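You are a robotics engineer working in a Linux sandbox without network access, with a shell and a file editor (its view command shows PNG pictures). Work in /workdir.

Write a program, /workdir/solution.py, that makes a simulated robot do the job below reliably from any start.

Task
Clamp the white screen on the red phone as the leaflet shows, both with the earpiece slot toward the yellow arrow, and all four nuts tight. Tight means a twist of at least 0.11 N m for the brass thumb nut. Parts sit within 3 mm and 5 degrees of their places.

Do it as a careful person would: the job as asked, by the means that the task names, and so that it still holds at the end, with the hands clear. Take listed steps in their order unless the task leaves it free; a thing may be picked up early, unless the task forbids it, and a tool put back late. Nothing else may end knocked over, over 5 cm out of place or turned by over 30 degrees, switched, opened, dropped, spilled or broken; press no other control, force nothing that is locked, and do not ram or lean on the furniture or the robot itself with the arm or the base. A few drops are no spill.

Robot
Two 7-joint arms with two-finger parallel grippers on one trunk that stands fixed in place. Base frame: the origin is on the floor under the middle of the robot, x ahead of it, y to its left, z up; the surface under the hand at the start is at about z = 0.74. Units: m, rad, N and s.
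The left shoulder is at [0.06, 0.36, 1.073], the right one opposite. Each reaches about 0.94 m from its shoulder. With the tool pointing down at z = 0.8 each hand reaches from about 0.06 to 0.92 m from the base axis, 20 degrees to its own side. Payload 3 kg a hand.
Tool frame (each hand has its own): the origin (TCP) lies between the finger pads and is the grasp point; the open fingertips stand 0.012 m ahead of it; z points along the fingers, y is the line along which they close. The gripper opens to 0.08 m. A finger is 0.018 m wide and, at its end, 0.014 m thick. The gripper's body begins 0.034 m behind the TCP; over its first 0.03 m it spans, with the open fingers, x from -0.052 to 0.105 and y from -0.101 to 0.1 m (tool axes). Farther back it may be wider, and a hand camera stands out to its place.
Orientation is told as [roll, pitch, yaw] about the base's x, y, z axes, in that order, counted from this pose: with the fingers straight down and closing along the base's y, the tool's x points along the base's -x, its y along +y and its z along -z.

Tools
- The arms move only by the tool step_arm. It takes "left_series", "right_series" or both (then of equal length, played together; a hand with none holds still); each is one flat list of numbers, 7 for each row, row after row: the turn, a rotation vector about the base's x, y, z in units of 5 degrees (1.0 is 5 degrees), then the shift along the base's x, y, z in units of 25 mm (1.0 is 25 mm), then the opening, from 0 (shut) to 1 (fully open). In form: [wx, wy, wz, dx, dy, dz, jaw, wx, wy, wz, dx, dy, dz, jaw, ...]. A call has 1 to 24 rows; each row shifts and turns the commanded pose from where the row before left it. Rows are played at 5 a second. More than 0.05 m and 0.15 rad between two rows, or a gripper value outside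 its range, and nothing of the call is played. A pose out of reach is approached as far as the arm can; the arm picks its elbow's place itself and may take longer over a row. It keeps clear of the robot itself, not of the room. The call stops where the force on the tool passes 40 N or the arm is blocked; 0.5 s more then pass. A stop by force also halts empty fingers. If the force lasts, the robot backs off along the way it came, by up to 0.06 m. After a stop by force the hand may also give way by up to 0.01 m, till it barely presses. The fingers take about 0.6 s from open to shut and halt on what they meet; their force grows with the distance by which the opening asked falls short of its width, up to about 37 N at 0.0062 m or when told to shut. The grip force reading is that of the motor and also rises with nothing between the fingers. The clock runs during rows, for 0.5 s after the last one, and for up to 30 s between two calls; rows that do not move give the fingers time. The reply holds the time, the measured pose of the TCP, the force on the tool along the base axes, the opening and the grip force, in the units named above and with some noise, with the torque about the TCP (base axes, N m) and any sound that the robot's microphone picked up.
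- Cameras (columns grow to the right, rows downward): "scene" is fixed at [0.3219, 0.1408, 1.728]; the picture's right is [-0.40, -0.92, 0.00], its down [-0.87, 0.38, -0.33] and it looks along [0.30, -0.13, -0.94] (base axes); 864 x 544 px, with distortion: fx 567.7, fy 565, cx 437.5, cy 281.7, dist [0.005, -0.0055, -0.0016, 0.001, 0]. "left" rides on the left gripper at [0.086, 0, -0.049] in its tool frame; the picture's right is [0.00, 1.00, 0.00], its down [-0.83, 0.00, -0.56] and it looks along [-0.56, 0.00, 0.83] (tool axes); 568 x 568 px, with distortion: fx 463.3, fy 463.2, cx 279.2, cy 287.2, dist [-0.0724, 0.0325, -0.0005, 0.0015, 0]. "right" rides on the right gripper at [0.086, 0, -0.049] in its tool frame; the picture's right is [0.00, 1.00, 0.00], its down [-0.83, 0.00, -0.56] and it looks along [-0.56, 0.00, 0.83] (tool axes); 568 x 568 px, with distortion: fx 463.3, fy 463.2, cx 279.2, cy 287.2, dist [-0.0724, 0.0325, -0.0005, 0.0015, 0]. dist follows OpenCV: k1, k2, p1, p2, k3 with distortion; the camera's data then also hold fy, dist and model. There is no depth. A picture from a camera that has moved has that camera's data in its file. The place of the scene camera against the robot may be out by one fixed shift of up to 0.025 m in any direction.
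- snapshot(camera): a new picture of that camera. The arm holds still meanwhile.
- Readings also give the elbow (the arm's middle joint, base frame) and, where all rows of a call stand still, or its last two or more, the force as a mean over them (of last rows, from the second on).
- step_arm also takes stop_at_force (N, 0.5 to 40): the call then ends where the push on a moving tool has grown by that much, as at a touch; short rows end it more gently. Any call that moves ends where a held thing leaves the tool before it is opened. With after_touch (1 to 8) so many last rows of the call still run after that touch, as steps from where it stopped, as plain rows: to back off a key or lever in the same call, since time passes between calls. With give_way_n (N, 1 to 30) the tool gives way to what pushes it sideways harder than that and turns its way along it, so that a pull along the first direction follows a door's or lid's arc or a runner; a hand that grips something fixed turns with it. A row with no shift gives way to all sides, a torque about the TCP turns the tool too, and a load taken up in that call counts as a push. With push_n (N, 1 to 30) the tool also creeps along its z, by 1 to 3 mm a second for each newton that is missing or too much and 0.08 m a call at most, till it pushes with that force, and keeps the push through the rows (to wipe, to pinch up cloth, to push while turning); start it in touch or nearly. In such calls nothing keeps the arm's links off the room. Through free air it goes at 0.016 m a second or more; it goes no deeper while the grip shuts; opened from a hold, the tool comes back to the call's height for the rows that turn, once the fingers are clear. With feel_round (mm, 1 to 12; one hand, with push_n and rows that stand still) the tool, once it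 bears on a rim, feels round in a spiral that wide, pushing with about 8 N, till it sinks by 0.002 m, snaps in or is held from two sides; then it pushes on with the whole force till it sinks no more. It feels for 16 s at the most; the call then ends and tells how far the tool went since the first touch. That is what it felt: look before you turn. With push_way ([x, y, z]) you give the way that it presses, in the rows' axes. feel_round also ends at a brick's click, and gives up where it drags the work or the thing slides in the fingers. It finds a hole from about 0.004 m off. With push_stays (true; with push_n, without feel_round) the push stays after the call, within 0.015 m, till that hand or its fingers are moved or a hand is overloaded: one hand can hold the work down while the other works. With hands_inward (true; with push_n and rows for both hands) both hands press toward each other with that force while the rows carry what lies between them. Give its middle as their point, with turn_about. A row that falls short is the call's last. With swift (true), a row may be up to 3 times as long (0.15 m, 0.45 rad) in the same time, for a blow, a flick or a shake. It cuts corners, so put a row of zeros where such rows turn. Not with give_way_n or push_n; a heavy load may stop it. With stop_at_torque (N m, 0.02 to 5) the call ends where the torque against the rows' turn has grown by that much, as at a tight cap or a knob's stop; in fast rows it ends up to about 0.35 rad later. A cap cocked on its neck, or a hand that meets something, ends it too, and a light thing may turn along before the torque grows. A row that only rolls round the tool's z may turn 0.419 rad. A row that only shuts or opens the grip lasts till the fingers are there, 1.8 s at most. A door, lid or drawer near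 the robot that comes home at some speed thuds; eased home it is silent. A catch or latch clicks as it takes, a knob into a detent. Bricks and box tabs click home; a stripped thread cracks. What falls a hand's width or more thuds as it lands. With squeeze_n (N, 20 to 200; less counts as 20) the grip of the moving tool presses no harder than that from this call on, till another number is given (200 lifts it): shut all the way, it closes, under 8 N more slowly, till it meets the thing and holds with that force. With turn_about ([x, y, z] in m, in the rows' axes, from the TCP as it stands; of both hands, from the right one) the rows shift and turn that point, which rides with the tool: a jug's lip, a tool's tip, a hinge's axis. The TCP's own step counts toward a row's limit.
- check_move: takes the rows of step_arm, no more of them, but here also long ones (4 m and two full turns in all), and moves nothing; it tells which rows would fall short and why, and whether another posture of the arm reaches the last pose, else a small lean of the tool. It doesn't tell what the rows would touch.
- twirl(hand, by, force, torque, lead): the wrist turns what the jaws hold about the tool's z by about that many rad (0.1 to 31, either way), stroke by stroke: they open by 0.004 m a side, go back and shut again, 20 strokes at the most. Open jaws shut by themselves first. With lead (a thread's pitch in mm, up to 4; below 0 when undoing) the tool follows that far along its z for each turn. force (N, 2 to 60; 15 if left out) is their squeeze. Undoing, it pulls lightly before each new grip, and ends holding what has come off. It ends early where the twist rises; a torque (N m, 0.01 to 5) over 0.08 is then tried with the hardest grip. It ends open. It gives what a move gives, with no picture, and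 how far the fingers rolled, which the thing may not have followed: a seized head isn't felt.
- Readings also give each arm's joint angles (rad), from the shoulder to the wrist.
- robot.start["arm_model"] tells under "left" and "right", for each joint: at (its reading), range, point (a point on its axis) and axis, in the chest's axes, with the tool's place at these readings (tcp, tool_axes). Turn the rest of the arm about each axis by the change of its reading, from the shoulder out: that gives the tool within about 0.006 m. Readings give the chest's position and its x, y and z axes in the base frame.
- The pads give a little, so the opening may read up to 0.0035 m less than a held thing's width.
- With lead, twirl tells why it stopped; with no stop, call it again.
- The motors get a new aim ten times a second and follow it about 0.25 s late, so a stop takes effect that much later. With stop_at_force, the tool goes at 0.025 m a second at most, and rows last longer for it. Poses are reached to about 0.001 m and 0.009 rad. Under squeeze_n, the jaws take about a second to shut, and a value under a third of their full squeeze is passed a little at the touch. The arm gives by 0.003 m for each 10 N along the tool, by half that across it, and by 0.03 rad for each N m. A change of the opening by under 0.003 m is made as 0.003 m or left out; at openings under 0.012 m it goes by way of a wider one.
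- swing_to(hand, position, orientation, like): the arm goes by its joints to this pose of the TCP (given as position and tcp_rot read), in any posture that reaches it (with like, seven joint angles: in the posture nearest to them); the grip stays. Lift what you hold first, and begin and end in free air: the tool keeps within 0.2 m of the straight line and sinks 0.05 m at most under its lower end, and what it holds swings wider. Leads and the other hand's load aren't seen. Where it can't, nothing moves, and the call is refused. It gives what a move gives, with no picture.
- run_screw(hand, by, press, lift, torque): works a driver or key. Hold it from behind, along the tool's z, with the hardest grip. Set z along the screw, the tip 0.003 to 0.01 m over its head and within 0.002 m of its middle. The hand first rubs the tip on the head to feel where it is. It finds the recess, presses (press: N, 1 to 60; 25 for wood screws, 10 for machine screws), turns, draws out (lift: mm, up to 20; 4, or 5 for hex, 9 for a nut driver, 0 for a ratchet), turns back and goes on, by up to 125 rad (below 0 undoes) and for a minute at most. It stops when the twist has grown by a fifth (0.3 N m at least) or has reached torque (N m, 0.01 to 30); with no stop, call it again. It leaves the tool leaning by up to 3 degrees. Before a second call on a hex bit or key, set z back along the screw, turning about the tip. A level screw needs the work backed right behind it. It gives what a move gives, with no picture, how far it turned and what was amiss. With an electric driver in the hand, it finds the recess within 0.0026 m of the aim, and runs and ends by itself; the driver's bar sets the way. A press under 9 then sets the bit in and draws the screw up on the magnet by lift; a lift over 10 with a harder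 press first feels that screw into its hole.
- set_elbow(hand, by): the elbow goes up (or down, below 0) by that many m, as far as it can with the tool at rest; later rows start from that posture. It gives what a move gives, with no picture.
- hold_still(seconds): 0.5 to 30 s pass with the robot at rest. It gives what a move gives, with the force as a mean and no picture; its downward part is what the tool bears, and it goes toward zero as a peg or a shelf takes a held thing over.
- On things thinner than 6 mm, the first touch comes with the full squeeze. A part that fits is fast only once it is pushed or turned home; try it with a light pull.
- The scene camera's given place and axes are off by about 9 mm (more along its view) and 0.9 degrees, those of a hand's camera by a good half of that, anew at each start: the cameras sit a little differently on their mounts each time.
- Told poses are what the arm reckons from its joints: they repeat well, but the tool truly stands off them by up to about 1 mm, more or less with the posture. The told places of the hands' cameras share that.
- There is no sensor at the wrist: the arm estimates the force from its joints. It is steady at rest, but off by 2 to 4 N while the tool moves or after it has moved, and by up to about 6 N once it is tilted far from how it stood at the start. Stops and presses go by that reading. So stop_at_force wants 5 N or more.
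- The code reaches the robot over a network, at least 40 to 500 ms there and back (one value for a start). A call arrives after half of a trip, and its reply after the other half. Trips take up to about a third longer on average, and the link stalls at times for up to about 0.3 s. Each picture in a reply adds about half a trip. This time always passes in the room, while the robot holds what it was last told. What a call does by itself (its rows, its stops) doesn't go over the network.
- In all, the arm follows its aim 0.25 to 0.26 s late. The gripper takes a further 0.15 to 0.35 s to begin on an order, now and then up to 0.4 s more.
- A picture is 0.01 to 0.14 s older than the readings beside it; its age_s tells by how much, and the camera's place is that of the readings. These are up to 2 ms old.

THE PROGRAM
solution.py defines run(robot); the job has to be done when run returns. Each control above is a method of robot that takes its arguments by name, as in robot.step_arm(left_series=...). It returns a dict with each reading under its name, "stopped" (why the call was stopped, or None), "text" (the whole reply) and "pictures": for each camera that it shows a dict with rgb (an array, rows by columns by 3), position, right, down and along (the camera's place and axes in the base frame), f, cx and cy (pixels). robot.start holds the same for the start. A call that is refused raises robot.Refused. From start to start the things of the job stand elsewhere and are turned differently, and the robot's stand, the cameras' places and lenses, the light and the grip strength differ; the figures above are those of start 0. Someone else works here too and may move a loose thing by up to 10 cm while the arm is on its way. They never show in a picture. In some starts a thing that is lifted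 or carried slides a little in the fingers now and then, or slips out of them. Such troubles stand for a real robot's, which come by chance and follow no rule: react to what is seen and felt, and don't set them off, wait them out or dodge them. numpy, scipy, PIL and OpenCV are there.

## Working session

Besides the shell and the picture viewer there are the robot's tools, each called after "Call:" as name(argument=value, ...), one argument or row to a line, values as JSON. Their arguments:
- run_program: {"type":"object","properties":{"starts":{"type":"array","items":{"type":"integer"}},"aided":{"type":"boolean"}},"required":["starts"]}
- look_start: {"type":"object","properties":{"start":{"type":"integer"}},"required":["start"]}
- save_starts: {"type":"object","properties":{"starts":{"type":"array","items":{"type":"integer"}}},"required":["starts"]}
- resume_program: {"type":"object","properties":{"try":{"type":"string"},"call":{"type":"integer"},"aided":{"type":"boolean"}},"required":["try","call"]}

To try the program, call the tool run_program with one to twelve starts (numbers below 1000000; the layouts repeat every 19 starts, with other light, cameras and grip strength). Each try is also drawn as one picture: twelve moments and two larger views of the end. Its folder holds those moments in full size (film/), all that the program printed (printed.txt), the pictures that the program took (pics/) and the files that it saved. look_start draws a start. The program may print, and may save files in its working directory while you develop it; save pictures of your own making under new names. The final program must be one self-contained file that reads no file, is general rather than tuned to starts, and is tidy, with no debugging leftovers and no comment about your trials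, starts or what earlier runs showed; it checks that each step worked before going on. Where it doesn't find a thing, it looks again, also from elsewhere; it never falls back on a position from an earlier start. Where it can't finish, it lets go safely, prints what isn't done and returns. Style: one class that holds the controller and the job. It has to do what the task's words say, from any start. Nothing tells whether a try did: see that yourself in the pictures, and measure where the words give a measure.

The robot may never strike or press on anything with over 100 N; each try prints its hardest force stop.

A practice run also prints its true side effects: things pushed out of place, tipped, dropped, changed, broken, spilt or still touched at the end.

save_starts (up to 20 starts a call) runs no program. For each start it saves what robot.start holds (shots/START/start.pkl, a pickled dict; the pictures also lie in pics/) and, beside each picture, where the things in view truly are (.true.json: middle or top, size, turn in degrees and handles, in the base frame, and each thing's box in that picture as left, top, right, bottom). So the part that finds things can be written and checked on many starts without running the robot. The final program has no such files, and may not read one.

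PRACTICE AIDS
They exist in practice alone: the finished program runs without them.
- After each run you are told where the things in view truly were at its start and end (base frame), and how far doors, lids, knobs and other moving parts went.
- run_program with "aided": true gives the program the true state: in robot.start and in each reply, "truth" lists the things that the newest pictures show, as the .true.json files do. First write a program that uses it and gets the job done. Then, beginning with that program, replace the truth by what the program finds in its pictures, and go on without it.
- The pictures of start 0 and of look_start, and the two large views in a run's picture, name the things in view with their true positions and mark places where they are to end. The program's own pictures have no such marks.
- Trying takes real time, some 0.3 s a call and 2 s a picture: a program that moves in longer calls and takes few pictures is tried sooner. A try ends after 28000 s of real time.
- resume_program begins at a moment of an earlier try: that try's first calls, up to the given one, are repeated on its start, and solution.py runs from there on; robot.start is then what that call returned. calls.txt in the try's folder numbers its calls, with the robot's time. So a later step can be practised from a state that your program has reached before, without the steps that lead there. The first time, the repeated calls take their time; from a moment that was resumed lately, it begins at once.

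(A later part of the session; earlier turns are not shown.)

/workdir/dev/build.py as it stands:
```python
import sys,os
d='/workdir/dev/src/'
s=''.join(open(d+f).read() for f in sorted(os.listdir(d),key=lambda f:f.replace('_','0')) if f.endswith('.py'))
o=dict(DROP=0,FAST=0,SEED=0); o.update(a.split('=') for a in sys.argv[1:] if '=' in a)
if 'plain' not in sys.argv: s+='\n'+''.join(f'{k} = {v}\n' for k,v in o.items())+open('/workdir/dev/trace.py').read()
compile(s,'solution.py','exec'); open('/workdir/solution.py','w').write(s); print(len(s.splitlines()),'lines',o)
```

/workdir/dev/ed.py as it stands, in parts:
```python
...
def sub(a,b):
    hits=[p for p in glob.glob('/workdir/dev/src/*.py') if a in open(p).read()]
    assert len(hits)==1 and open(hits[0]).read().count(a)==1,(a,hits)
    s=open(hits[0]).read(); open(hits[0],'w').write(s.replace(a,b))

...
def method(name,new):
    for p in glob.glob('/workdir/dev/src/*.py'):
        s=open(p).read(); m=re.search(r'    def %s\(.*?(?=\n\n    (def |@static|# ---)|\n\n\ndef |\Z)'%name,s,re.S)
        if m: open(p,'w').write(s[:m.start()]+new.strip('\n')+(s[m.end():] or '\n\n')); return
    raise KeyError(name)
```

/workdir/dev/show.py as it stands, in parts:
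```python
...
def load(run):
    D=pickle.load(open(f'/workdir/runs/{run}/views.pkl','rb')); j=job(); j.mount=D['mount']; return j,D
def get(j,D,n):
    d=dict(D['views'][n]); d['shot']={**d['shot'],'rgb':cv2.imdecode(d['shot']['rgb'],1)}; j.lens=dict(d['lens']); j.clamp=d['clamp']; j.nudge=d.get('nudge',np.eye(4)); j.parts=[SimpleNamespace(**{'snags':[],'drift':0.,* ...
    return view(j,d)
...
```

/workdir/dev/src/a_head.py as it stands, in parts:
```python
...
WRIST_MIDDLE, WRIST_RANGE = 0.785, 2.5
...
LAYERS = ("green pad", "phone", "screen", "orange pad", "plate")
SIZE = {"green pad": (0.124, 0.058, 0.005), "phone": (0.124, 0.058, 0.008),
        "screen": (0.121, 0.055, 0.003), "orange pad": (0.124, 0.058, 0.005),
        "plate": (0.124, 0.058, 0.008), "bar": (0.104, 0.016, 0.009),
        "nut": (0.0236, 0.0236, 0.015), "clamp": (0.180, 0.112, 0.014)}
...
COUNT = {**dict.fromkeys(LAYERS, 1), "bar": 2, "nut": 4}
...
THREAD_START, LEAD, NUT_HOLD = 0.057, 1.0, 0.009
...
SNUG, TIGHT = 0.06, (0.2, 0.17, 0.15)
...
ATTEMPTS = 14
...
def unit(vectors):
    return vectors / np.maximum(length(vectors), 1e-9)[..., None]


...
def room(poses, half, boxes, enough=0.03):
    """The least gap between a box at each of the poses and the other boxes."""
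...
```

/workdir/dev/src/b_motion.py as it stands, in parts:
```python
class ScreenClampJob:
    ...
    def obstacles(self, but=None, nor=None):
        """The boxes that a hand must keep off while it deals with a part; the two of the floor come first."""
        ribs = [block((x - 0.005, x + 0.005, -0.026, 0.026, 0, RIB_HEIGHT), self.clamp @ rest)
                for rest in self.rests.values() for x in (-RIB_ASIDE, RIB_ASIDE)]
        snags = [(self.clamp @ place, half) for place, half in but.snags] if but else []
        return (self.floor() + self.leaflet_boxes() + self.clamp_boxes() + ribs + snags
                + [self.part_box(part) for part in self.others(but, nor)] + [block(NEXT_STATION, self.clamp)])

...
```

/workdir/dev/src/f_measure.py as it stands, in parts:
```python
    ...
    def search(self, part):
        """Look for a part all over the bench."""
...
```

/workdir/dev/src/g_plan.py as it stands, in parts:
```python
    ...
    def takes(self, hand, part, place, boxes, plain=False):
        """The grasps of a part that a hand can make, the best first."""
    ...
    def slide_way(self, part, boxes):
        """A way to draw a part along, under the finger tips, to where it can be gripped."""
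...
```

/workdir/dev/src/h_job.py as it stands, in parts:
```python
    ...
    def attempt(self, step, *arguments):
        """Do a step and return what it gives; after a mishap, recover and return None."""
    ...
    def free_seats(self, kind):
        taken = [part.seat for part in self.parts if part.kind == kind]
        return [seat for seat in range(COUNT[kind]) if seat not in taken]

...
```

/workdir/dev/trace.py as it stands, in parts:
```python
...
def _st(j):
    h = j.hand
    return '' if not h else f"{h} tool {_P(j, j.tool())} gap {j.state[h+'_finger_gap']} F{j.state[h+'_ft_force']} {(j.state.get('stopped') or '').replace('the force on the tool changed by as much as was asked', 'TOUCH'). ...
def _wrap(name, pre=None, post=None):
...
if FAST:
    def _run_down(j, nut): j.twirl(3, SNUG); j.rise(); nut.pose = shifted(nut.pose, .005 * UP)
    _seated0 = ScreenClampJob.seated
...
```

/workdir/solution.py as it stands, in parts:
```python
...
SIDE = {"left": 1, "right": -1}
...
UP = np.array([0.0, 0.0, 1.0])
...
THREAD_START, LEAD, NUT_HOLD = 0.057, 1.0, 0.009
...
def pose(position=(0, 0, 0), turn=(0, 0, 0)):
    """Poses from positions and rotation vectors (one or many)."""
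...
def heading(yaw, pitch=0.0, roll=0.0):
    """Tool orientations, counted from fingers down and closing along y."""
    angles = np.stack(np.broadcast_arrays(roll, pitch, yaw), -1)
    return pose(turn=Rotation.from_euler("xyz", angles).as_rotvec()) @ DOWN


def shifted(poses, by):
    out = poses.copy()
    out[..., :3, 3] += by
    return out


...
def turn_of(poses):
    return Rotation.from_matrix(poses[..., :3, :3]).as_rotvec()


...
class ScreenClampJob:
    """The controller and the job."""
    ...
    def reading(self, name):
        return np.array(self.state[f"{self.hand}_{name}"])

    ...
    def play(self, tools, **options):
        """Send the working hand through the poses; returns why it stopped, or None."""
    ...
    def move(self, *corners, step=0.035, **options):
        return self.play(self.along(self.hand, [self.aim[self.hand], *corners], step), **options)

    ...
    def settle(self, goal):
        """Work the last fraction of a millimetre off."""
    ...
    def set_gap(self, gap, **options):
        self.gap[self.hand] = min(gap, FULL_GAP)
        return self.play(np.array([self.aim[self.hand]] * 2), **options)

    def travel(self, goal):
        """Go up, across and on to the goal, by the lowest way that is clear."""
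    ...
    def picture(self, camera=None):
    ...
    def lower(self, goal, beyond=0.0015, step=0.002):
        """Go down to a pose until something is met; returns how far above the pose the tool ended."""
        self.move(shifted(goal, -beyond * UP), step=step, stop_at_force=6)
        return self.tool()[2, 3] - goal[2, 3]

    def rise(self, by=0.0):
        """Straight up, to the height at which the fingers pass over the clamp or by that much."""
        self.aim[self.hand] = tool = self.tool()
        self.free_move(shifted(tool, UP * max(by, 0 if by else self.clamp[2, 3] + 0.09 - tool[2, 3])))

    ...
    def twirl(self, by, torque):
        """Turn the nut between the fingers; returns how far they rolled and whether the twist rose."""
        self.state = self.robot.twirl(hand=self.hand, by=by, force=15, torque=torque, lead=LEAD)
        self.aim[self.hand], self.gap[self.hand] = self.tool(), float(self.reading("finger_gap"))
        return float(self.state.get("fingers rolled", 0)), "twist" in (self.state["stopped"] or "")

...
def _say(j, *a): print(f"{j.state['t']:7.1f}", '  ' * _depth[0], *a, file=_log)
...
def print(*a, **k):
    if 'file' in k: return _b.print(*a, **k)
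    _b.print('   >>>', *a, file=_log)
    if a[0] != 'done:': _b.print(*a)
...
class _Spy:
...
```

View /workdir/dev/m1.png

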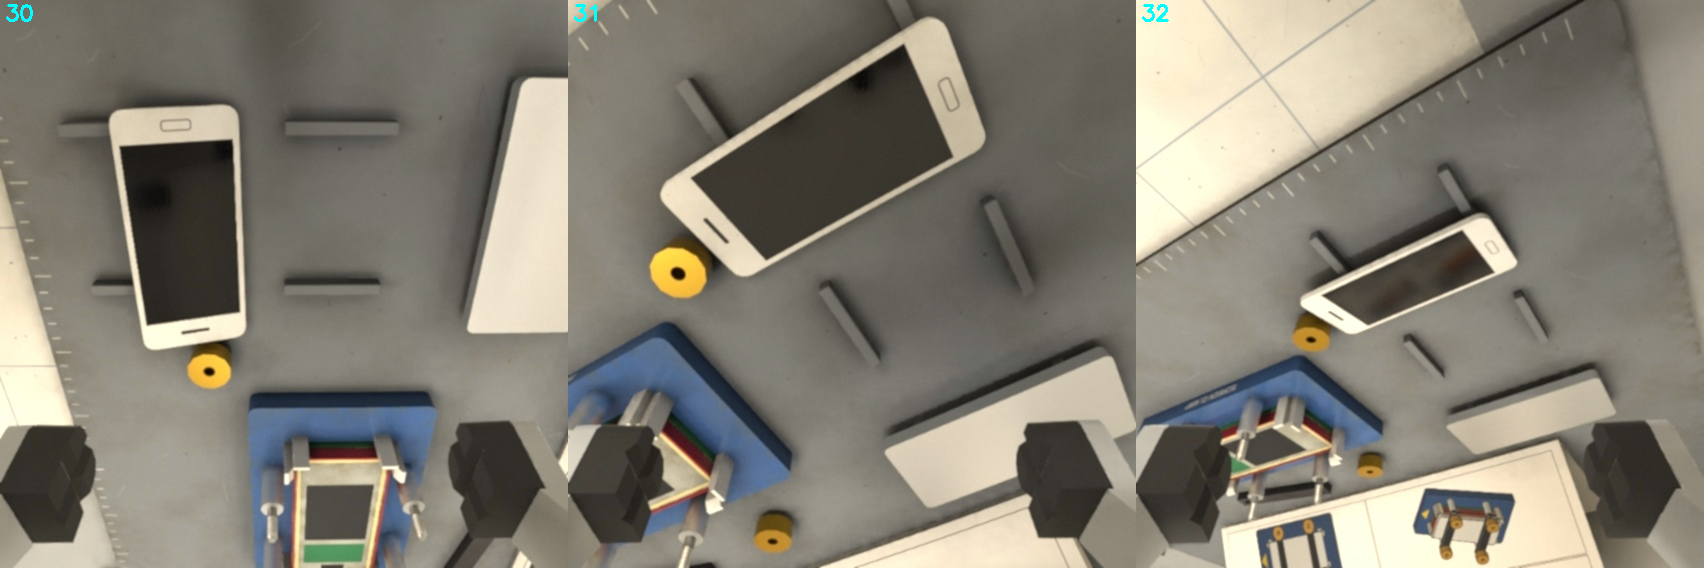

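```bash
cd /workdir; cat dev/off.py; cat dev/src/c_view.py; cat dev/ed.py; grep -n "chance" dev/src/*
```

```text
import pickle,sys,os,time
sys.path.insert(0,'/workdir/dev')
from mont import mont
import truth
def source():
    d='/workdir/dev/src/'
    return ''.join(open(d+f).read() for f in sorted(os.listdir(d),key=lambda f:f.replace('_','0')) if f.endswith('.py'))
exec(compile(source(),'job','exec'))
np.set_printoptions(precision=4,suppress=True,linewidth=170)
class Fake:
    def __init__(s): s.start=pickle.load(open('/workdir/shots/0/start.pkl','rb'))
    def snapshot(s,camera): return {'pictures':{camera:s.shot}}
def job():
    j=ScreenClampJob(Fake()); return j
def view(j,d):
    j.robot.shot=d['shot']; j.state=dict(j.state); j.state[d['camera']+'_finger_gap']=d.get('gap',.08); return j.picture(d['camera'])
def draw(j,v,kind,T,boxes=[],half=None,im=None,col=(0,0,255),size=300):
    f=j.edges(v,kind,T,.001,boxes); u,w=j.pixels(v,f.points[f.weight>0])
    im=v.shot['rgb'][:,:,::-1].copy()
    cu,cw=(u.min()+u.max())/2,(w.min()+w.max())/2; half=half or max(np.ptp(u),np.ptp(w))/2+15
    s=size/2/half; M=np.array([[s,0,size/2-s*cu],[0,s,size/2-s*cw]])
    im=cv2.warpAffine(im,M,(size,size),flags=cv2.INTER_CUBIC)
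    for a,b in zip(u,w): cv2.circle(im,(int(round((s*a+M[0,2])*8)),int(round((s*b+M[1,2])*8))),8,col,-1,cv2.LINE_AA,3)
    return im
def ortho(j,v,T,hx,hy,z,res):
    X,Y=np.meshgrid(np.arange(-hx,hx,res),np.arange(hy,-hy,-res))
    u,w=j.pixels(v,carried(T,np.stack([X,Y,0*X+z],-1)))
    return cv2.remap(v.shot['rgb'],u,w,cv2.INTER_CUBIC)[:,:,::-1].copy()
    # -------------------------------------------------------------- the cameras

    @staticmethod
    def told_place(shot):
        axes = np.array([shot["right"], shot["down"], shot["along"]]).T
        return pose(shot["position"], Rotation.from_matrix(axes).as_rotvec())

    def picture(self, camera=None):
        camera = camera or self.hand
        shot = self.robot.snapshot(camera=camera)["pictures"][camera]
        view = SimpleNamespace(camera=camera, shot=shot, told=self.told_place(shot), fingers=[],
                               image=np.log(cv2.GaussianBlur(shot["rgb"].astype("f4"), (0, 0), 0.9) + 25))
        view.grey = np.median(view.image[::8, ::8], (0, 1))
        if camera in SIDE:
            view.tool = view.told @ np.linalg.inv(self.mount[camera])
            view.fingers = self.fingers(view.tool, self.state[camera + "_finger_gap"])
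        return view

    def picture_from(self, goal):
        """Go and take a picture; it will do even if the arm falls short."""
        self.gap[self.hand] = FULL_GAP
        try:
            self.travel(goal)
        except RuntimeError:
            if self.state["stopped"]:
                raise
        return self.picture()

    def eye(self, view):
        """Where a picture was truly taken from."""
        return view.told @ self.lens[view.camera]

    def viewpoint(self, hand, target, distance, earlier=(), but=None):
        """A clear tool pose from which the camera sees the target, unlike the earlier ones."""
        yaw, pitch = np.array(list(product(np.arange(24) * np.pi / 12, (-0.4, -0.15, 0.1, 0.3)))).T
        tools = heading(yaw, pitch)
        tools = shifted(tools, target - tools[:, :3, :3] @ carried(self.mount[hand], (0, 0, distance)))
        eyes = (tools @ self.mount[hand])[:, :3, 3]
        boxes = self.obstacles(but)
        good = self.reaches(hand, tools, 0.02) & (tools[:, 2, 3] > self.clamp[2, 3] + 0.075)
        good &= np.min(self.hand_room(hand, tools, FULL_GAP, boxes), 0) > 0.015
        arm, now = self.posture(hand, tools), self.posture(hand, self.aim[hand])
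        cost = 0.15 * np.abs(arm.yaw - now.yaw) + np.abs(pitch - 0.15) + 0.1 * np.abs(arm.twist)
        for offset in ((0.015, 0, 0), (-0.015, 0, 0), (0, 0.015, 0), (0, -0.015, 0)):
            cost += 0.5 * blocked(target + offset + 0.008 * UP, eyes, boxes[2:])
        for view in earlier:
            cost += 4 * np.maximum(0.45 - angle_between(eyes - target, view.told[:3, 3] - target), 0)
        return tools[np.argmin(np.where(good, cost, np.inf))] if good.any() else None

import glob
def sub(a,b):
    hits=[p for p in glob.glob('/workdir/dev/src/*.py') if a in open(p).read()]
    assert len(hits)==1 and open(hits[0]).read().count(a)==1,(a,hits)
    s=open(hits[0]).read(); open(hits[0],'w').write(s.replace(a,b))

import re
def method(name,new):
    for p in glob.glob('/workdir/dev/src/*.py'):
        s=open(p).read(); m=re.search(r'    def %s\(.*?(?=\n\n    (def |@static|# ---)|\n\n\ndef |\Z)'%name,s,re.S)
        if m: open(p,'w').write(s[:m.start()]+new.strip('\n')+(s[m.end():] or '\n\n')); return
    raise KeyError(name)
dev/src/b_motion.py:23:        self.chance = np.random.default_rng(0)
dev/src/e_spot.py:40:        x, y = (self.chance.uniform(-1, 1, (400, 2)) * half).T
dev/src/e_spot.py:50:            steps = self.chance.multivariate_normal(mean, spread, count)
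```

```bash
cd /workdir; cp -r dev/src dev/src_019; cat > dev/resume.py <<'EOF'
"""python3 dev/resume.py RUN CALL EXPFILE : solution.py = traced source + state before that call + experiment(j)"""
import sys,os,pickle,base64,subprocess
import numpy as np
run,call,exp=sys.argv[1],int(sys.argv[2]),sys.argv[3]
subprocess.run(['python3','/workdir/dev/build.py',*sys.argv[4:]])
D=pickle.load(open(f'/workdir/runs/{run}/views.pkl','rb'))
calls=[l.split() for l in open(f'/workdir/runs/{run}/calls.txt') if l[0].isdigit()]
n=sum(1 for c in calls if c[-1]=='snapshot' and int(c[0])<=call)-1
v=D['views'][n]; print('view',n,v['camera'],v['t'],'call',calls[call-1])
def L(x):
    if isinstance(x,np.ndarray): return ('A',x.tolist())
    if isinstance(x,dict): return {k:L(y) for k,y in x.items()}
    if isinstance(x,(list,tuple)): return [L(y) for y in x]
    return x.item() if isinstance(x,np.generic) else x
cf={w['camera']:w['clamp'] for w in D['views'][:n+1] if w['camera']!='scene'}
hand=[w['camera'] for w in D['views'][:n+1] if w['camera']!='scene'][-1]
S=L(dict(mount=D['mount'],clamp=cf[hand],clamp_for=cf,lens=v['lens'],parts=v['parts'],rests=v['rests'],nudge=v['nudge'],hand=hand))
open('/workdir/solution.py','a').write(f'''
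_S = {S!r}
def _U(x):
    if isinstance(x, tuple): return np.array(x[1])
    if isinstance(x, dict): return {{k: _U(y) for k, y in x.items()}}
    return [_U(y) for y in x] if isinstance(x, list) else x
{open(exp).read()}
def run(robot):
    S = _U(_S); shot = dict(right=(1, 0, 0), down=(0, 1, 0), along=(0, 0, 1), position=(0, 0, 0))
    spy = _Spy(robot); spy.start = {{**robot.start, 'pictures': dict(left=shot, right=shot)}}
    j = ScreenClampJob(spy); vars(j).update(S); j.parts = [SimpleNamespace(**p) for p in S['parts']]
    j.gap = {{h: float(robot.start[h + '_finger_gap']) for h in SIDE}}
    try: experiment(j)
    except Exception: _tb.print_exc(file=_log); raise
    finally: _pk.dump(dict(views=_views, fits=_shots, mount=j.mount), open('views.pkl', 'wb'))
''')
EOF
cat > /tmp/e1.py <<'EOF'
def experiment(j):
    j.hand = 'left'; j.clamp = j.clamp_for['left']
    def yaws():
        j.picture(); return [t['yaw'] for t in _truth[0] if 'nut' in t['name']]
    def mom(): 
        j.state = j.robot.hold_still(seconds=0.6); return j.reading('moment')
    def show(what): _say(j, what, 'j7', j.reading('joint angles')[6], 'M', j.reading('moment'), 'gap', j.reading('finger_gap'), j.reading('finger_force'), j.state.get('fingers rolled'), j.state.get('strokes'), j.state['stopped'], yaws())
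    j.rise()
    nuts = sorted((p for p in j.parts if p.kind == 'nut'), key=lambda p: p.seat)
    first = True
    for nut in nuts:
        for yaw in (-np.pi / 2, np.pi / 2, 0):
            tool = j.clamp @ pose(nut.pose[:3, 3] + NUT_HOLD * UP) @ heading(yaw)
            j.gap['left'] = .036
            try:
                j.travel(shifted(tool, .025 * UP)); j.lower(tool, 0, .004); j.settle(tool)
                _say(j, '--- seat', nut.seat, yaw, 'rest', mom())
                j.set_gap(0, squeeze_n=200); m0 = mom()
                a = j.aim['left']
                rows = np.array([pose(a[:3, 3], -k * .03 * UP) @ pose(-a[:3, 3]) @ a for k in range(1, 13)])
                j.play(rows, stop_at_torque=0.2); m1 = j.reading('moment'); st = j.state['stopped']; m2 = mom()
                _say(j, 'own', m0, m1, m2, 'turned', turn_of(j.tool() @ np.linalg.inv(a))[2], st, 'force', j.reading('finger_force'))
                j.aim['left'] = j.tool(); j.set_gap(.036); _say(j, 'open', mom(), yaws())
                j.move(tool); j.settle(tool)
                j.state = j.robot.twirl(hand='left', by=1.0, force=60, torque=0.2, lead=1)
                _say(j, j.state['text'][:600].replace('\n', ' | ')) if first else 0; first = False
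                j.aim['left'] = j.tool(); show('twirl 60')
                j.move(tool); j.rise()
            except RuntimeError as e: _say(j, 'ERR', e); return
EOF
python3 dev/resume.py 019_start2 456 /tmp/e1.py
```

```text
1867 lines {'DROP': 0, 'FAST': 0, 'SEED': 0}
view 90 left 1752.5 call ['456', '1756.6', 's', 'step_arm']
```

Call:
resume_program(
  try="019_start2",
  call=456,
  aided=true,
)

```text
start 2: the program ran to its end; ended at 2213 s after 241 calls; force stops 0; side effects: none; picture: runs/020_start2/film.png
truly, at the start (base frame, m): green rubber pad middle [0.659, 0.255, 0.756], turned -90.0 degrees; red phone body middle [0.559, -0.155, 0.758], turned -90.0 degrees; white phone screen middle [0.559, 0.255, 0.756], turned -90.0 degrees; orange rubber pad middle [0.659, -0.155, 0.756], turned -90.0 degrees; aluminium pressure plate middle [0.759, 0.255, 0.758], turned -90.0 degrees; black clamp bar middle [0.684, -0.274, 0.75], turned -90.0 degrees; black clamp bar middle [0.489, -0.224, 0.748], turned 12.0 degrees; brass thumb nut middle [0.773, 0.093, 0.753], turned 6.0 degrees; brass thumb nut middle [0.486, 0.042, 0.75], turned 80.0 degrees; brass thumb nut middle [0.556, 0.087, 0.753], turned -108.0 degrees; brass thumb nut middle [0.79, -0.236, 0.754], turned -140.0 degrees; blue screen clamp middle [0.669, 0.05, 0.777], turned -90.0 degrees; grey work board middle [0.759, 0.05, 0.747], turned -90.0 degrees; leaflet middle [0.918, 0.05, 0.879], turned -90.0 degrees; black barrel plug middle [0.458, -0.454, 0.745], turned -90.0 degrees
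truly, at the end (base frame, m): green rubber pad middle [0.667, 0.05, 0.762], turned -90.0 degrees; red phone body middle [0.668, 0.05, 0.769], turned -90.0 degrees; white phone screen middle [0.668, 0.05, 0.773], turned -90.0 degrees; orange rubber pad middle [0.668, 0.049, 0.777], turned -90.0 degrees; aluminium pressure plate middle [0.668, 0.05, 0.784], turned -90.0 degrees; black clamp bar middle [0.667, 0.013, 0.792], turned -90.0 degrees; black clamp bar middle [0.666, 0.086, 0.792], turned 90.0 degrees; brass thumb nut middle [0.709, 0.086, 0.804], turned 8.0 degrees; brass thumb nut middle [0.71, 0.014, 0.804], turned -127.0 degrees; brass thumb nut middle [0.626, 0.013, 0.804], turned 144.0 degrees; brass thumb nut middle [0.625, 0.085, 0.804], turned 141.0 degrees; blue screen clamp middle [0.667, 0.05, 0.777], turned -90.0 degrees; grey work board middle [0.759, 0.05, 0.747], turned -90.0 degrees; leaflet middle [0.918, 0.05, 0.879], turned -90.0 degrees; blue wide plug middle [0.458, -0.622, 0.744], turned -90.0 degrees; blue slim plug middle [0.457, -0.57, 0.744], turned -90.0 degrees
```

```bash
cd /workdir; grep -v "lower\|set_gap" runs/020_start2/trace.txt | cut -c1-700 | sed -e 's/the twist at the wrist rose to the torque asked for/TWIST/; s/; the commanded pose is now the measured one//; s/(the readings are from after the stop)//' | cut -c1-420
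```

```text
 1763.1  --- seat 0 -1.5707963267948966 rest [-0.04  0.15 -0.05]
 1768.2  PLAY {'stop_at_torque': 0.2} stopped in row 9 (left hand): the torque grew by the amount asked left tool [-35.2, -44.0, 66.6] yaw77.6  gap 0.0216 F[0.4, -1.4, -0.8] the torque grew by the amount asked
 1769.4  own [ 0.09  0.21 -0.09] [ 0.27  0.06 -0.25] [ 0.18  0.06 -0.23] turned -0.21379127752244492 stopped in row 9 (left hand): the torque grew by the amount asked force 31.4
 1772.1  open [ 0.25  0.13 -0.14] [13.0, -123.0, 148.0, 145.0]
 1786.5  t: 1786.5 | left_position: [0.6261, 0.0857, 0.8132] | left_tcp_rot: [-0.001, 0.0, 2.906] | left_ft_force: [0.0, -0.6, -0.7] | left_mean force: [0.02, -0.51, -0.75] | left_moment: [0.03, 0.16, -0.07] | left_finger_gap: 0.0358 | left_finger_force: 0.0 | left_joint angles: [-0.14, 0.745, 0.627, 1.869, -0.637, 0.738, -2.527] | left_elbow: [0.3281, 0.349, 1.26] | right_position: [0.42, -0.6002, 1.0201] | right_tc
 1786.5  twirl 60 j7 -2.527 M [ 0.03  0.16 -0.07] gap 0.0358 0.0 0.192 2 TWIST [13.0, -123.0, 148.0, 144.0]
 1802.7  --- seat 0 1.5707963267948966 rest [ 0.14  0.17 -0.05]
 1809.0  PLAY {'stop_at_torque': 0.2} stopped in row 9 (left hand): the torque grew by the amount asked left tool [-34.6, -43.8, 66.4] yaw-103.8  gap 0.0216 F[0.0, 1.0, -0.1] the torque grew by the amount asked
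 1810.3  own [ 0.01  0.3  -0.08] [ 0.08  0.14 -0.09] [ 0.21  0.28 -0.04] turned -0.23619814877814418 stopped in row 9 (left hand): the torque grew by the amount asked force 31.3
 1812.8  open [ 0.17  0.19 -0.02] [13.0, -123.0, 148.0, 144.0]
 1828.9  twirl 60 j7 0.258 M [0.25 0.14 0.04] gap 0.0367 0.0 0.192 2 TWIST [13.0, -123.0, 148.0, 142.0]
 1838.2  --- seat 0 0 rest [0.01 0.27 0.01]
 1844.0  PLAY {'stop_at_torque': 0.2} stopped in row 11 (left hand): the torque grew by the amount asked left tool [-34.5, -43.8, 66.5] yaw164.2  gap 0.0216 F[0.5, 0.1, 0.0] the torque grew by the amount asked
 1845.3  own [ 0.01  0.38 -0.02] [ 0.12  0.28 -0.14] [-0.02  0.12 -0.01] turned -0.2714081133366053 stopped in row 11 (left hand): the torque grew by the amount asked force 30.7
 1848.0  open [0.07 0.23 0.02] [13.0, -123.0, 148.0, 143.0]
 1865.8  twirl 60 j7 -1.155 M [-0.03  0.32  0.03] gap 0.0367 0.0 0.192 2 TWIST [13.0, -123.0, 148.0, 141.0]
 1879.2  --- seat 1 -1.5707963267948966 rest [ 0.07  0.14 -0.05]
 1883.9  PLAY {'stop_at_torque': 0.2} stopped in row 7 (left hand): the torque grew by the amount asked left tool [37.4, 40.0, 66.2] yaw80.2  gap 0.0216 F[2.6, -1.2, -0.2] the torque grew by the amount asked
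 1885.2  own [-0.06  0.17 -0.12] [ 0.12  0.15 -0.26] [ 0.12  0.23 -0.11] turned -0.16779123938259724 stopped in row 7 (left hand): the torque grew by the amount asked force 30.2
 1887.8  open [ 0.14  0.19 -0.05] [13.0, -122.0, 148.0, 141.0]
 1906.0  twirl 60 j7 -2.555 M [ 0.15  0.28 -0.06] gap 0.0358 0.1 0.175 2 TWIST [13.0, -124.0, 148.0, 141.0]
 1922.3  --- seat 1 1.5707963267948966 rest [0.19 0.29 0.08]
 1927.2  PLAY {'stop_at_torque': 0.2} stopped in row 8 (left hand): the torque grew by the amount asked left tool [37.6, 40.0, 66.7] yaw-101.0  gap 0.0216 F[0.7, 1.3, -0.5] the torque grew by the amount asked
 1928.5  own [ 0.15  0.2  -0.06] [ 0.    0.13 -0.18] [ 0.18  0.15 -0.01] turned -0.18919862599039033 stopped in row 8 (left hand): the torque grew by the amount asked force 31.2
 1931.0  open [ 0.02  0.15 -0.01] [13.0, -123.0, 148.0, 141.0]
 1946.4  twirl 60 j7 0.311 M [ 0.22  0.12 -0.07] gap 0.0358 0.1 0.192 2 TWIST [13.0, -125.0, 148.0, 141.0]
 1959.7  --- seat 1 0 rest [0.25 0.01 0.07]
 1964.9  PLAY {'stop_at_torque': 0.2} stopped in row 10 (left hand): the torque grew by the amount asked left tool [37.9, 39.9, 66.2] yaw166.2  gap 0.0216 F[2.3, -2.0, 0.2] the torque grew by the amount asked
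 1966.2  own [ 0.31 -0.12  0.  ] [ 0.12  0.04 -0.06] [ 0.23  0.18 -0.05] turned -0.23940673531804071 stopped in row 10 (left hand): the torque grew by the amount asked force 30.8
 1968.6  open [0.19 0.11 0.05] [13.0, -126.0, 148.0, 141.0]
 1984.1  twirl 60 j7 -1.168 M [0.27 0.16 0.02] gap 0.0358 0.1 0.192 2 TWIST [13.0, -127.0, 148.0, 141.0]
 1997.5  --- seat 2 -1.5707963267948966 rest [0.02 0.07 0.14]
 2002.3  PLAY {'stop_at_torque': 0.2} stopped in row 8 (left hand): the torque grew by the amount asked left tool [37.3, -44.2, 67.2] yaw80.0  gap 0.0216 F[0.9, -0.5, -1.6] the torque grew by the amount asked
 2003.5  own [ 0.14  0.02 -0.05] [0.12 0.13 0.04] [0.08 0.05 0.12] turned -0.17179106608488434 stopped in row 8 (left hand): the torque grew by the amount asked force 31.4
 2006.0  open [0.19 0.12 0.18] [13.0, -127.0, 148.0, 141.0]
 2024.2  twirl 60 j7 -2.41 M [ 0.31  0.13 -0.04] gap 0.0358 0.1 0.192 2 TWIST [13.0, -127.0, 147.0, 141.0]
 2040.5  --- seat 2 1.5707963267948966 rest [0.17 0.23 0.  ]
 2045.3  PLAY {'stop_at_torque': 0.2} stopped in row 8 (left hand): the torque grew by the amount asked left tool [37.5, -43.8, 66.2] yaw-100.7  gap 0.0216 F[1.8, -0.5, -0.4] the torque grew by the amount asked
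 2046.6  own [ 0.1   0.15 -0.08] [ 0.03  0.22 -0.17] [ 0.03  0.33 -0.14] turned -0.18219864177578085 stopped in row 8 (left hand): the torque grew by the amount asked force 30.6
 2049.3  open [ 0.06  0.23 -0.04] [13.0, -127.0, 147.0, 141.0]
 2066.4  twirl 60 j7 0.386 M [0.1  0.19 0.03] gap 0.0358 0.2 0.192 2 TWIST [13.0, -127.0, 145.0, 141.0]
 2075.5  --- seat 2 0 rest [0.15 0.27 0.01]
 2080.5  PLAY {'stop_at_torque': 0.2} stopped in row 9 (left hand): the torque grew by the amount asked left tool [38.0, -43.8, 66.7] yaw167.8  gap 0.0216 F[1.0, -0.4, 0.9] the torque grew by the amount asked
 2081.7  own [ 0.13  0.22 -0.06] [ 0.23  0.17 -0.16] [0.25 0.19 0.04] turned -0.20840508888449835 stopped in row 9 (left hand): the torque grew by the amount asked force 31.3
 2084.4  open [0.17 0.24 0.  ] [13.0, -127.0, 146.0, 141.0]
 2098.5  twirl 60 j7 -1.037 M [ 0.1   0.04 -0.03] gap 0.0358 0.0 0.192 2 TWIST [13.0, -127.0, 143.0, 141.0]
 2111.7  --- seat 3 -1.5707963267948966 rest [ 0.05  0.27 -0.13]
 2116.3  PLAY {'stop_at_torque': 0.2} stopped in row 7 (left hand): the torque grew by the amount asked left tool [-34.8, 40.1, 66.4] yaw81.4  gap 0.0216 F[0.4, -0.7, -0.3] the torque grew by the amount asked
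 2117.6  own [ 0.    0.24 -0.24] [-0.07  0.17 -0.01] [ 0.13  0.2  -0.03] turned -0.1487912457318432 stopped in row 7 (left hand): the torque grew by the amount asked force 31.0
 2120.2  open [-0.05  0.17  0.02] [14.0, -127.0, 144.0, 141.0]
 2134.2  twirl 60 j7 -2.595 M [ 0.09  0.06 -0.02] gap 0.0358 0.1 0.035 2 TWIST [12.0, -127.0, 144.0, 141.0]
 2150.5  --- seat 3 1.5707963267948966 rest [ 0.17  0.12 -0.05]
 2155.5  PLAY {'stop_at_torque': 0.2} stopped in row 9 (left hand): the torque grew by the amount asked left tool [-34.6, 40.0, 66.3] yaw-102.0  gap 0.0216 F[0.5, -0.7, 0.7] the torque grew by the amount asked
 2156.8  own [0.26 0.15 0.08] [ 0.19  0.03 -0.2 ] [ 0.25  0.11 -0.06] turned -0.20519857328008245 stopped in row 9 (left hand): the torque grew by the amount asked force 31.1
 2159.4  open [0.2  0.04 0.  ] [11.0, -127.0, 144.0, 141.0]
 2177.6  twirl 60 j7 0.222 M [ 0.18  0.13 -0.02] gap 0.0358 0.1 0.209 2 TWIST [10.0, -127.0, 144.0, 141.0]
 2187.9  --- seat 3 0 rest [ 0.06  0.02 -0.02]
 2193.0  PLAY {'stop_at_torque': 0.2} stopped in row 9 (left hand): the torque grew by the amount asked left tool [-34.4, 40.3, 66.3] yaw167.4  gap 0.0216 F[1.1, -0.7, -0.3] the torque grew by the amount asked
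 2194.2  own [ 0.1   0.03 -0.01] [0.26 0.19 0.01] [ 0.21  0.05 -0.02] turned -0.2193967839067881 stopped in row 9 (left hand): the torque grew by the amount asked force 31.0
 2196.9  open [0.21 0.03 0.03] [10.0, -127.0, 144.0, 141.0]
 2211.0  twirl 60 j7 -1.225 M [ 0.15  0.1  -0.08] gap 0.0358 0.0 0.192 2 TWIST [8.0, -127.0, 144.0, 141.0]
```

```bash
cd /workdir; python3 - <<'EOF'
import glob,re
for f in sorted(glob.glob('runs/01[3-9]_*/trace.txt')):
    L=open(f).read().split('\n'); kind=None
    for i,l in enumerate(L):
        m=re.search(r'carry_out (\w+(?: pad)?) (left|right).*seat None',l)
        if m: kind=m.group(1)
        if ' let_go ' in l and kind in('nut','bar'):
            t=re.search(r'tool \[.*?\] yaw(\S+) z\[(.*?)\]',L[i-1])
            if not t: continue
            import numpy as np
            z=np.array(eval(t.group(2))); yaw=np.radians(float(t.group(1))); roll=abs(-np.sin(yaw)*z[0]+np.cos(yaw)*z[1])
            if roll>.25:
                nxt=next((x for x in L[i:] if 'locate -> '+kind in x),'')
                print(f[5:-10],kind,'roll %.2f'%roll,l.split('let_go')[1][:70],'->',nxt.split('->')[-1][:75])
EOF
for s in 1 2 3 4 5 7 8 13 14 16 18 27; do echo -n "$s: "; grep "set_gap -> 0.000" runs/019_start$s/trace.txt | tail -1 | sed 's/.*force//'; done | paste -s
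```

```text
014_start13 bar roll 0.53  [125.8, -89.5, 19.2] yaw90.4 z[-0.85, -0.01, 0.53] ->  bar [165.8, 54.2, 4.4] yaw-177.4 z[-0.01, -0.02, 1.0] sup 0.70 pics [45, 4
014_start13 bar roll 0.53  [74.6, -209.3, 13.6] yaw0.1 z[-0.0, 0.85, 0.52] ->  bar [75.1, -204.6, 1.7] yaw177.2 z[0.05, 1.0, 0.04] sup 0.74 pics [54, 55]
014_start13 bar roll 0.52  [75.6, -209.8, 11.2] yaw179.6 z[0.01, 0.85, 0.52] ->  bar [76.5, -204.7, 2.0] yaw178.8 z[0.02, 1.0, 0.04] sup 0.74 pics [58, 59]
014_start13 bar roll 0.53  [75.8, -209.7, 11.0] yaw-180.0 z[-0.0, 0.85, 0.53] ->  bar [77.3, -203.6, 1.8] yaw179.6 z[0.01, 1.0, 0.04] sup 0.73 pics [62, 63]
014_start13 bar roll 0.52  [75.3, -209.7, 11.3] yaw179.9 z[0.0, 0.85, 0.52] ->  bar [77.2, -204.8, 1.7] yaw178.8 z[0.02, 1.0, 0.03] sup 0.73 pics [66, 67]
014_start13 bar roll 0.52  [74.9, -210.0, 10.9] yaw-179.9 z[-0.0, 0.85, 0.52] ->  bar [76.7, -204.1, 2.1] yaw179.7 z[0.0, 1.0, 0.05] sup 0.72 pics [70, 71]
014_start13 bar roll 0.52  [74.9, -210.0, 10.4] yaw-179.8 z[0.0, 0.85, 0.52] ->  bar [75.3, -203.8, 1.6] yaw179.4 z[0.01, 1.0, 0.04] sup 0.74 pics [74, 75]
014_start13 bar roll 0.53  [74.8, -209.5, 11.4] yaw-179.7 z[-0.01, 0.85, 0.53] ->  bar [76.5, -205.1, 1.7] yaw179.8 z[0.0, 1.0, 0.03] sup 0.71 pics [78, 79]
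014_start13 bar roll 0.52  [75.3, -210.2, 11.2] yaw-179.9 z[0.0, 0.85, 0.53] ->  bar [77.8, -205.2, 1.7] yaw179.8 z[0.0, 1.0, 0.04] sup 0.72 pics [82, 83]
014_start13 bar roll 0.52  [74.3, -209.9, 11.3] yaw-179.9 z[-0.0, 0.85, 0.52] ->  bar [75.5, -197.0, -1.8] yaw179.2  sup 0.71 pics [86, 87]
015_start13 bar roll 0.31  [250.5, -210.2, 3.0] yaw-179.6 z[0.01, -0.95, 0.31] ->  bar [166.0, 54.0, 4.6] yaw-177.6  sup 0.68 pics [55, 56] TRUE [167, 54, 4]
015_start13 bar roll 0.32  [224.7, -210.4, 2.3] yaw-180.0 z[-0.0, -0.95, 0.32] ->  bar [226.3, -200.6, -1.7] yaw179.7  sup 0.72 pics [64, 65] TRUE [227, -201
015_start13 bar roll 0.32  [125.1, -89.6, 8.9] yaw90.2 z[-0.95, -0.0, 0.32] ->  bar [136.8, -92.1, 4.6] yaw90.7 z[0.02, 0.01, 1.0] sup 0.69 pics [84, 85] 
016_start24 nut roll 0.54  [-26.5, -109.8, 22.2] yaw30.6 z[0.75, 0.43, 0.5] ->  nut [-87.2, -89.0, 7.9] yaw88.7  sup 0.70 pics [174, 175] TRUE [-88, -90, 
016_start24 nut roll 0.52  [-25.4, -109.6, 16.5] yaw59.8 z[0.43, 0.75, 0.5] ->  nut [-30.8, -119.0, 7.4] yaw89.9  sup 0.66 pics [191, 192] TRUE [-30, -119
016_start32 bar roll 0.32  [248.9, -210.1, 1.7] yaw-179.5 z[0.01, -0.95, 0.32] ->  bar [165.9, 54.3, 3.8] yaw-177.4  sup 0.69 pics [46, 47] TRUE [166, 55, 4]
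016_start35 nut roll 0.50  [1.0, -110.9, 18.8] yaw121.5 z[0.0, 0.87, 0.5] ->  nut [1.4, -122.5, 7.8] yaw89.8 z[-0.04, -0.01, 1.0] sup 0.63 pics [106, 10
019_start13 bar roll 0.32  [250.1, -210.4, 1.7] yaw179.8 z[-0.0, -0.95, 0.31] ->  bar [166.3, 53.6, 4.6] yaw-177.5 z[-0.01, -0.03, 1.0] sup 0.67 pics [46, 4
019_start13 bar roll 0.40  [224.1, -209.6, 2.9] yaw-179.8 z[-0.0, 0.92, 0.4] ->  bar [224.3, -228.3, 1.9] yaw180.0 z[0.0, 1.0, 0.02] sup 0.67 pics [55, 56]
019_start13 bar roll 0.31  [200.4, -209.8, 1.8] yaw179.7 z[0.01, 0.95, 0.31] ->  bar [201.5, -227.9, 1.5] yaw-179.8 z[-0.0, 1.0, -0.0] sup 0.65 pics [59, 6
019_start13 bar roll 0.32  [175.1, -209.8, 2.0] yaw179.7 z[-0.0, -0.95, 0.32] ->  bar [175.4, -193.9, 1.6] yaw179.6 z[0.01, 1.0, 0.04] sup 0.73 pics [63, 64
019_start13 bar roll 0.39  [149.9, -210.0, 2.2] yaw-179.9 z[-0.0, 0.92, 0.39] ->  bar [150.1, -228.5, 2.1] yaw179.9 z[0.0, 1.0, 0.03] sup 0.66 pics [67, 68]
019_start13 bar roll 0.31  [124.7, -210.6, 2.6] yaw179.6 z[0.01, 0.95, 0.31] ->  bar [125.2, -228.7, 1.7] yaw179.6 z[0.01, 1.0, 0.0] sup 0.66 pics [71, 72]
019_start13 bar roll 0.32  [125.0, -230.7, 1.6] yaw-179.8 z[-0.0, 0.95, 0.32] ->  bar [126.5, -248.1, 2.4] yaw-179.8 z[-0.0, 1.0, 0.03] sup 0.67 pics [75, 7
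019_start13 bar roll 0.31  [99.6, -209.3, 2.2] yaw179.6 z[0.01, 0.95, 0.32] ->  bar [100.4, -227.6, 1.7] yaw-179.9 z[-0.0, 1.0, -0.0] sup 0.65 pics [79, 8
019_start13 bar roll 0.31  [100.1, -210.3, 2.0] yaw179.9 z[-0.0, -0.95, 0.31] ->  bar [101.2, -194.1, 2.1] yaw179.5 z[0.01, 1.0, 0.04] sup 0.73 pics [83, 84
019_start13 bar roll 0.39  [100.0, -210.3, 2.5] yaw179.9 z[0.0, 0.92, 0.39] ->  bar [100.6, -228.5, 1.5] yaw179.5 z[0.01, 1.0, 0.02] sup 0.67 pics [87, 88
019_start13 bar roll 0.32  [100.1, -209.6, 2.7] yaw179.6 z[0.01, 0.95, 0.32] ->  bar [100.9, -228.5, 1.6] yaw-179.9 z[-0.0, 1.0, -0.0] sup 0.65 pics [91, 9
019_start13 bar roll 0.32  [100.5, -210.7, 2.6] yaw-179.5 z[0.01, -0.95, 0.32] ->  bar [101.6, -194.5, 1.9] yaw179.8 z[0.0, 1.0, 0.04] sup 0.73 pics [95, 96]
019_start13 bar roll 0.38  [100.0, -210.0, 2.9] yaw-179.9 z[-0.0, 0.92, 0.39] ->  bar [100.2, -228.7, 2.6] yaw179.4 z[0.01, 1.0, 0.04] sup 0.65 pics [99, 10
019_start13 bar roll 0.32  [100.3, -209.8, 2.2] yaw179.9 z[0.0, 0.95, 0.32] ->  bar [101.0, -228.5, 0.9] yaw-179.8 z[-0.0, 1.0, -0.0] sup 0.66 pics [103, 
019_start13 bar roll 0.31  [100.0, -209.7, 2.8] yaw179.9 z[-0.0, -0.95, 0.31] ->  bar [100.7, -194.1, 1.9] yaw179.3 z[0.01, 1.0, 0.04] sup 0.73 pics [107, 1
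019_start13 bar roll 0.39  [99.3, -209.2, 2.4] yaw179.8 z[0.0, 0.92, 0.38] ->  bar [100.2, -227.8, 2.8] yaw179.3 z[0.01, 1.0, 0.03] sup 0.65 pics [111, 1
019_start13 bar roll 0.31  [99.4, -210.3, 2.5] yaw179.8 z[0.0, 0.95, 0.32] ->  bar [99.6, -228.1, 1.7] yaw-179.9 z[-0.0, 1.0, -0.0] sup 0.65 pics [115, 1
019_start13 bar roll 0.32  [99.5, -209.5, 2.0] yaw-179.8 z[0.0, -0.95, 0.32] ->  bar [100.5, -194.2, 2.1] yaw179.4 z[0.01, 1.0, 0.04] sup 0.72 pics [119, 1
019_start13 bar roll 0.38  [99.7, -209.5, 2.8] yaw-179.9 z[-0.0, 0.92, 0.39] ->  bar [100.6, -227.7, 2.1] yaw180.0 z[0.0, 1.0, 0.03] sup 0.66 pics [123, 12
019_start13 bar roll 0.32  [100.1, -209.9, 1.8] yaw-179.7 z[-0.0, 0.95, 0.32] ->  bar [100.9, -227.6, 1.9] yaw-179.9 z[-0.0, 1.0, -0.01] sup 0.67 pics [127,
019_start13 bar roll 0.32  [100.0, -209.8, 2.3] yaw-179.9 z[0.0, -0.95, 0.32] -> 
1:  20.7	2:  30.2	3:  35.2	4:  22.1	5:  35.3	7:  40.0	8:  35.7	13:  25.7	14:  37.3	16:  38.6	18:  28.0	27:  33.4
```

```bash
cd /workdir; python3 - <<'EOF'
import sys; sys.path.insert(0,'/workdir/dev')
from ed import sub, method
method('let_go','''
    def let_go(self, place):
        """Open the fingers a little and rise; the part is then at the place.

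        Jaws that lean to one side first ease their grip and move off that way and upward,
        which tips a leaning part over.
        """
        part, self.held = self.held, None
        part.pose, part.measured = place, False
        self.aim[self.hand] = tool = self.tool()
        width = self.reading("finger_gap")
        if abs(tool[2, 1]) > 0.25:
            self.set_gap(width + 0.0045)
            way = -np.sign(tool[2, 1]) * unit(tool[:3, 1] * (1, 1, 0))
            self.move(shifted(tool, 0.016 * way + 0.009 * UP), step=0.003)
        self.set_gap(width + 0.011)
        self.move(shifted(self.aim[self.hand], 0.012 * UP), step=0.004)
        self.rise()
''')
method('twirl','''
    def twirl(self, by, torque, force):
        """Turn the nut between the fingers; returns how far they rolled and whether the twist rose.

        A wrist that is left near the end of its range is rolled back afterwards.
        """
        self.state = self.robot.twirl(hand=self.hand, by=by, force=force, torque=torque, lead=LEAD)
        outcome = float(self.state.get("fingers rolled", 0)), "twist" in (self.state["stopped"] or "")
        self.aim[self.hand], self.gap[self.hand] = self.tool(), float(self.reading("finger_gap"))
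        wrist = self.reading("joint angles")[6] + WRIST_MIDDLE
        if abs(wrist) > WRIST_RANGE - 0.3:
            self.play(self.tool() @ pose(turn=np.outer(np.arange(1, 9) * -0.13 * np.sign(wrist), UP)))
        return outcome
''')
sub("self.twirl(22 if total else 3, SNUG)","self.twirl(22 if total else 3, SNUG, 15)")
sub("self.twirl(8, torque)[1]","self.twirl(8, torque, 60)[1]")
sub("shoved=((askew > 0.25) | (aside != 0))[good])","shoved=((askew > 0.25) & (kind not in LAYERS) | (aside != 0))[good])")
sub('''def laid_flat(kind''','''def steady(kind, place, boxes):
    """Whether a level part is borne on every side of its middle."""
    half, sides = np.array(SIZE[kind]) / 2, np.array([(1, 0, 0), (-1, 0, 0), (0, 1, 0), (0, -1, 0)])
    halves = shifted(place @ pose(0.55 * sides * half), -0.001 * UP)
    return room(halves, half * (1 - 0.55 * np.abs(sides)), boxes).max() < 0


def laid_flat(kind''')
sub('''                continue
            ease = min(''','''                continue
            if not nut and not steady(part.kind, end, boxes):
                continue
            ease = min(''')
sub('''        """What it costs to put a hand at each of the poses; infinite where it can't be."""''',
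'''        """What it costs to put a hand at each of the poses; infinite where it can't be.

        After attempts that led nowhere, chance gets a say, so that other ways are tried.
        """''')
sub('''            cost[good] = np.where((np.minimum(tip, tip_floor) > tips) & (np.minimum(rest, floor) > 0),
                                  tight + 0.1 * np.abs(arm.twist) + 0.3 * np.maximum(1 - arm.spare / 0.03, 0), np.inf)''',
'''            awkward = 0.1 * np.abs(arm.twist) + 0.3 * np.maximum(1 - arm.spare / 0.03, 0)
            whim = np.clip(0.25 * (self.attempts - 4), 0, 1.5) * self.chance.random(len(good))
            clear = (np.minimum(tip, tip_floor) > tips) & (np.minimum(rest, floor) > 0)
            cost[good] = np.where(clear, tight + awkward + whim, np.inf)''')
method('install','''
    def install(self, kind):
        """Fill the seats of a kind of part."""
        for filled in range(COUNT[kind]):
            self.attempts = 0
            while COUNT[kind] - len(self.free_seats(kind)) <= filled:
                self.attempts += 1
                if self.attempts > ATTEMPTS:
                    raise LookupError(f"a {kind} could not be fitted")
                self.attempt(self.advance, kind)
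        self.attempts = 0
''')
sub("        self.dropped = None\n        self.chance","        self.dropped = None\n        self.attempts = 0\n        self.chance")
sub("ATTEMPTS = 14","ATTEMPTS = 24")
EOF
sed -i 's/j.twirl(3, SNUG)/j.twirl(3, SNUG, 15)/' dev/trace.py
cat > /tmp/a1.py <<'EOF'
exec(open('/workdir/dev/show.py').read().split("if __name__")[0])
j,D=load('019_start4'); j.hand='left'
for n in (35,37,57,65):
    v=get(j,D,n); p=[p for p in j.parts if p.kind=='screen'][0]
    v=get(j,D,n+2 if n<65 else n); 
    P={35:((-217.8,-81.6,9.4),.27),37:((-194.5,-81.2,9.1),.27),57:((-193.6,-75.8,7.6),.22),65:((-214.4,-72.9,7.5),.21)}[n]
    p=[p for p in j.parts if p.kind=='screen'][0]; p.pose=pose(np.array(P[0])/1000,(-P[1],0,0))
    b=j.obstacles(p); t=time.time()
    T=j.takes('left',p,j.clamp@p.pose,b)
    for k in T[:3]: L=np.linalg.inv(j.clamp)@k.tool; print(n,len(T),np.round(L[:3,3]*1000,1),L[:3,2],k.cost,k.askew,k.gap)
    s=j.slide_way(p,b); print(n,'slide',s and (s.way@j.clamp[:3,:3],s.cost),time.time()-t)
EOF
python3 /tmp/a1.py
```

```text
35 47 [-217.8  -81.6   13.2] [ 0.  0. -1.] 1.551584403381015 0.2699999999999995 0.07604915098172434
35 47 [-202.8  -81.6   13.2] [ 0.  0. -1.] 1.7739550670562334 0.2699999999999995 0.07604915098172434
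35 47 [-217.8  -81.6   14.5] [-0.1692  0.     -0.9856] 1.8855107789830658 0.26999999999999996 0.07604915098172435
35 slide (array([-0.2,  0. ,  0. ]), np.float64(1.7171199344512187)) 0.188185453414917
37 30 [-194.5  -81.2   12.9] [ 0.  0. -1.] 1.5475399714820326 0.2699999999999995 0.07604915098172434
37 30 [-209.5  -81.2   12.9] [ 0.  0. -1.] 1.7751450044010761 0.2699999999999995 0.07604915098172434
37 30 [-194.5  -81.2   14.2] [-0.1692  0.     -0.9856] 1.881628432499907 0.26999999999999996 0.07604915098172435
37 slide (array([-0.12,  0.  ,  0.  ]), np.float64(0.887863906870808)) 0.1879105567932129
57 30 [-193.6  -75.8   12.8] [ 0.  0. -1.] 1.2476819299336959 0.2199999999999989 0.07438353031445673
57 30 [-208.6  -75.8   12.8] [ 0.  0. -1.] 1.4752625582743324 0.2199999999999989 0.07438353031445673
57 30 [-193.6  -75.8   14.1] [-0.1692  0.     -0.9856] 1.5818234177262835 0.2199999999999994 0.07438353031445674
57 slide (array([-0.12,  0.  ,  0.  ]), np.float64(0.8876817143944563)) 0.19085049629211426
65 39 [-214.4  -72.9   12.9] [ 0.  0. -1.] 1.1914120218804651 0.20999999999999935 0.0740720052022085
65 39 [-199.4  -72.9   12.9] [ 0.  0. -1.] 1.413827726843965 0.20999999999999935 0.0740720052022085
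65 39 [-214.4  -72.9   14.3] [-0.1692  0.     -0.9856] 1.5254416338066072 0.20999999999999988 0.07407200520220852
65 slide (array([-0.2,  0. ,  0. ]), np.float64(1.7158300171773477)) 0.1872692108154297
```

```bash
cd /workdir; python3 dev/build.py
```

```text
1895 lines {'DROP': 0, 'FAST': 0, 'SEED': 0}
```

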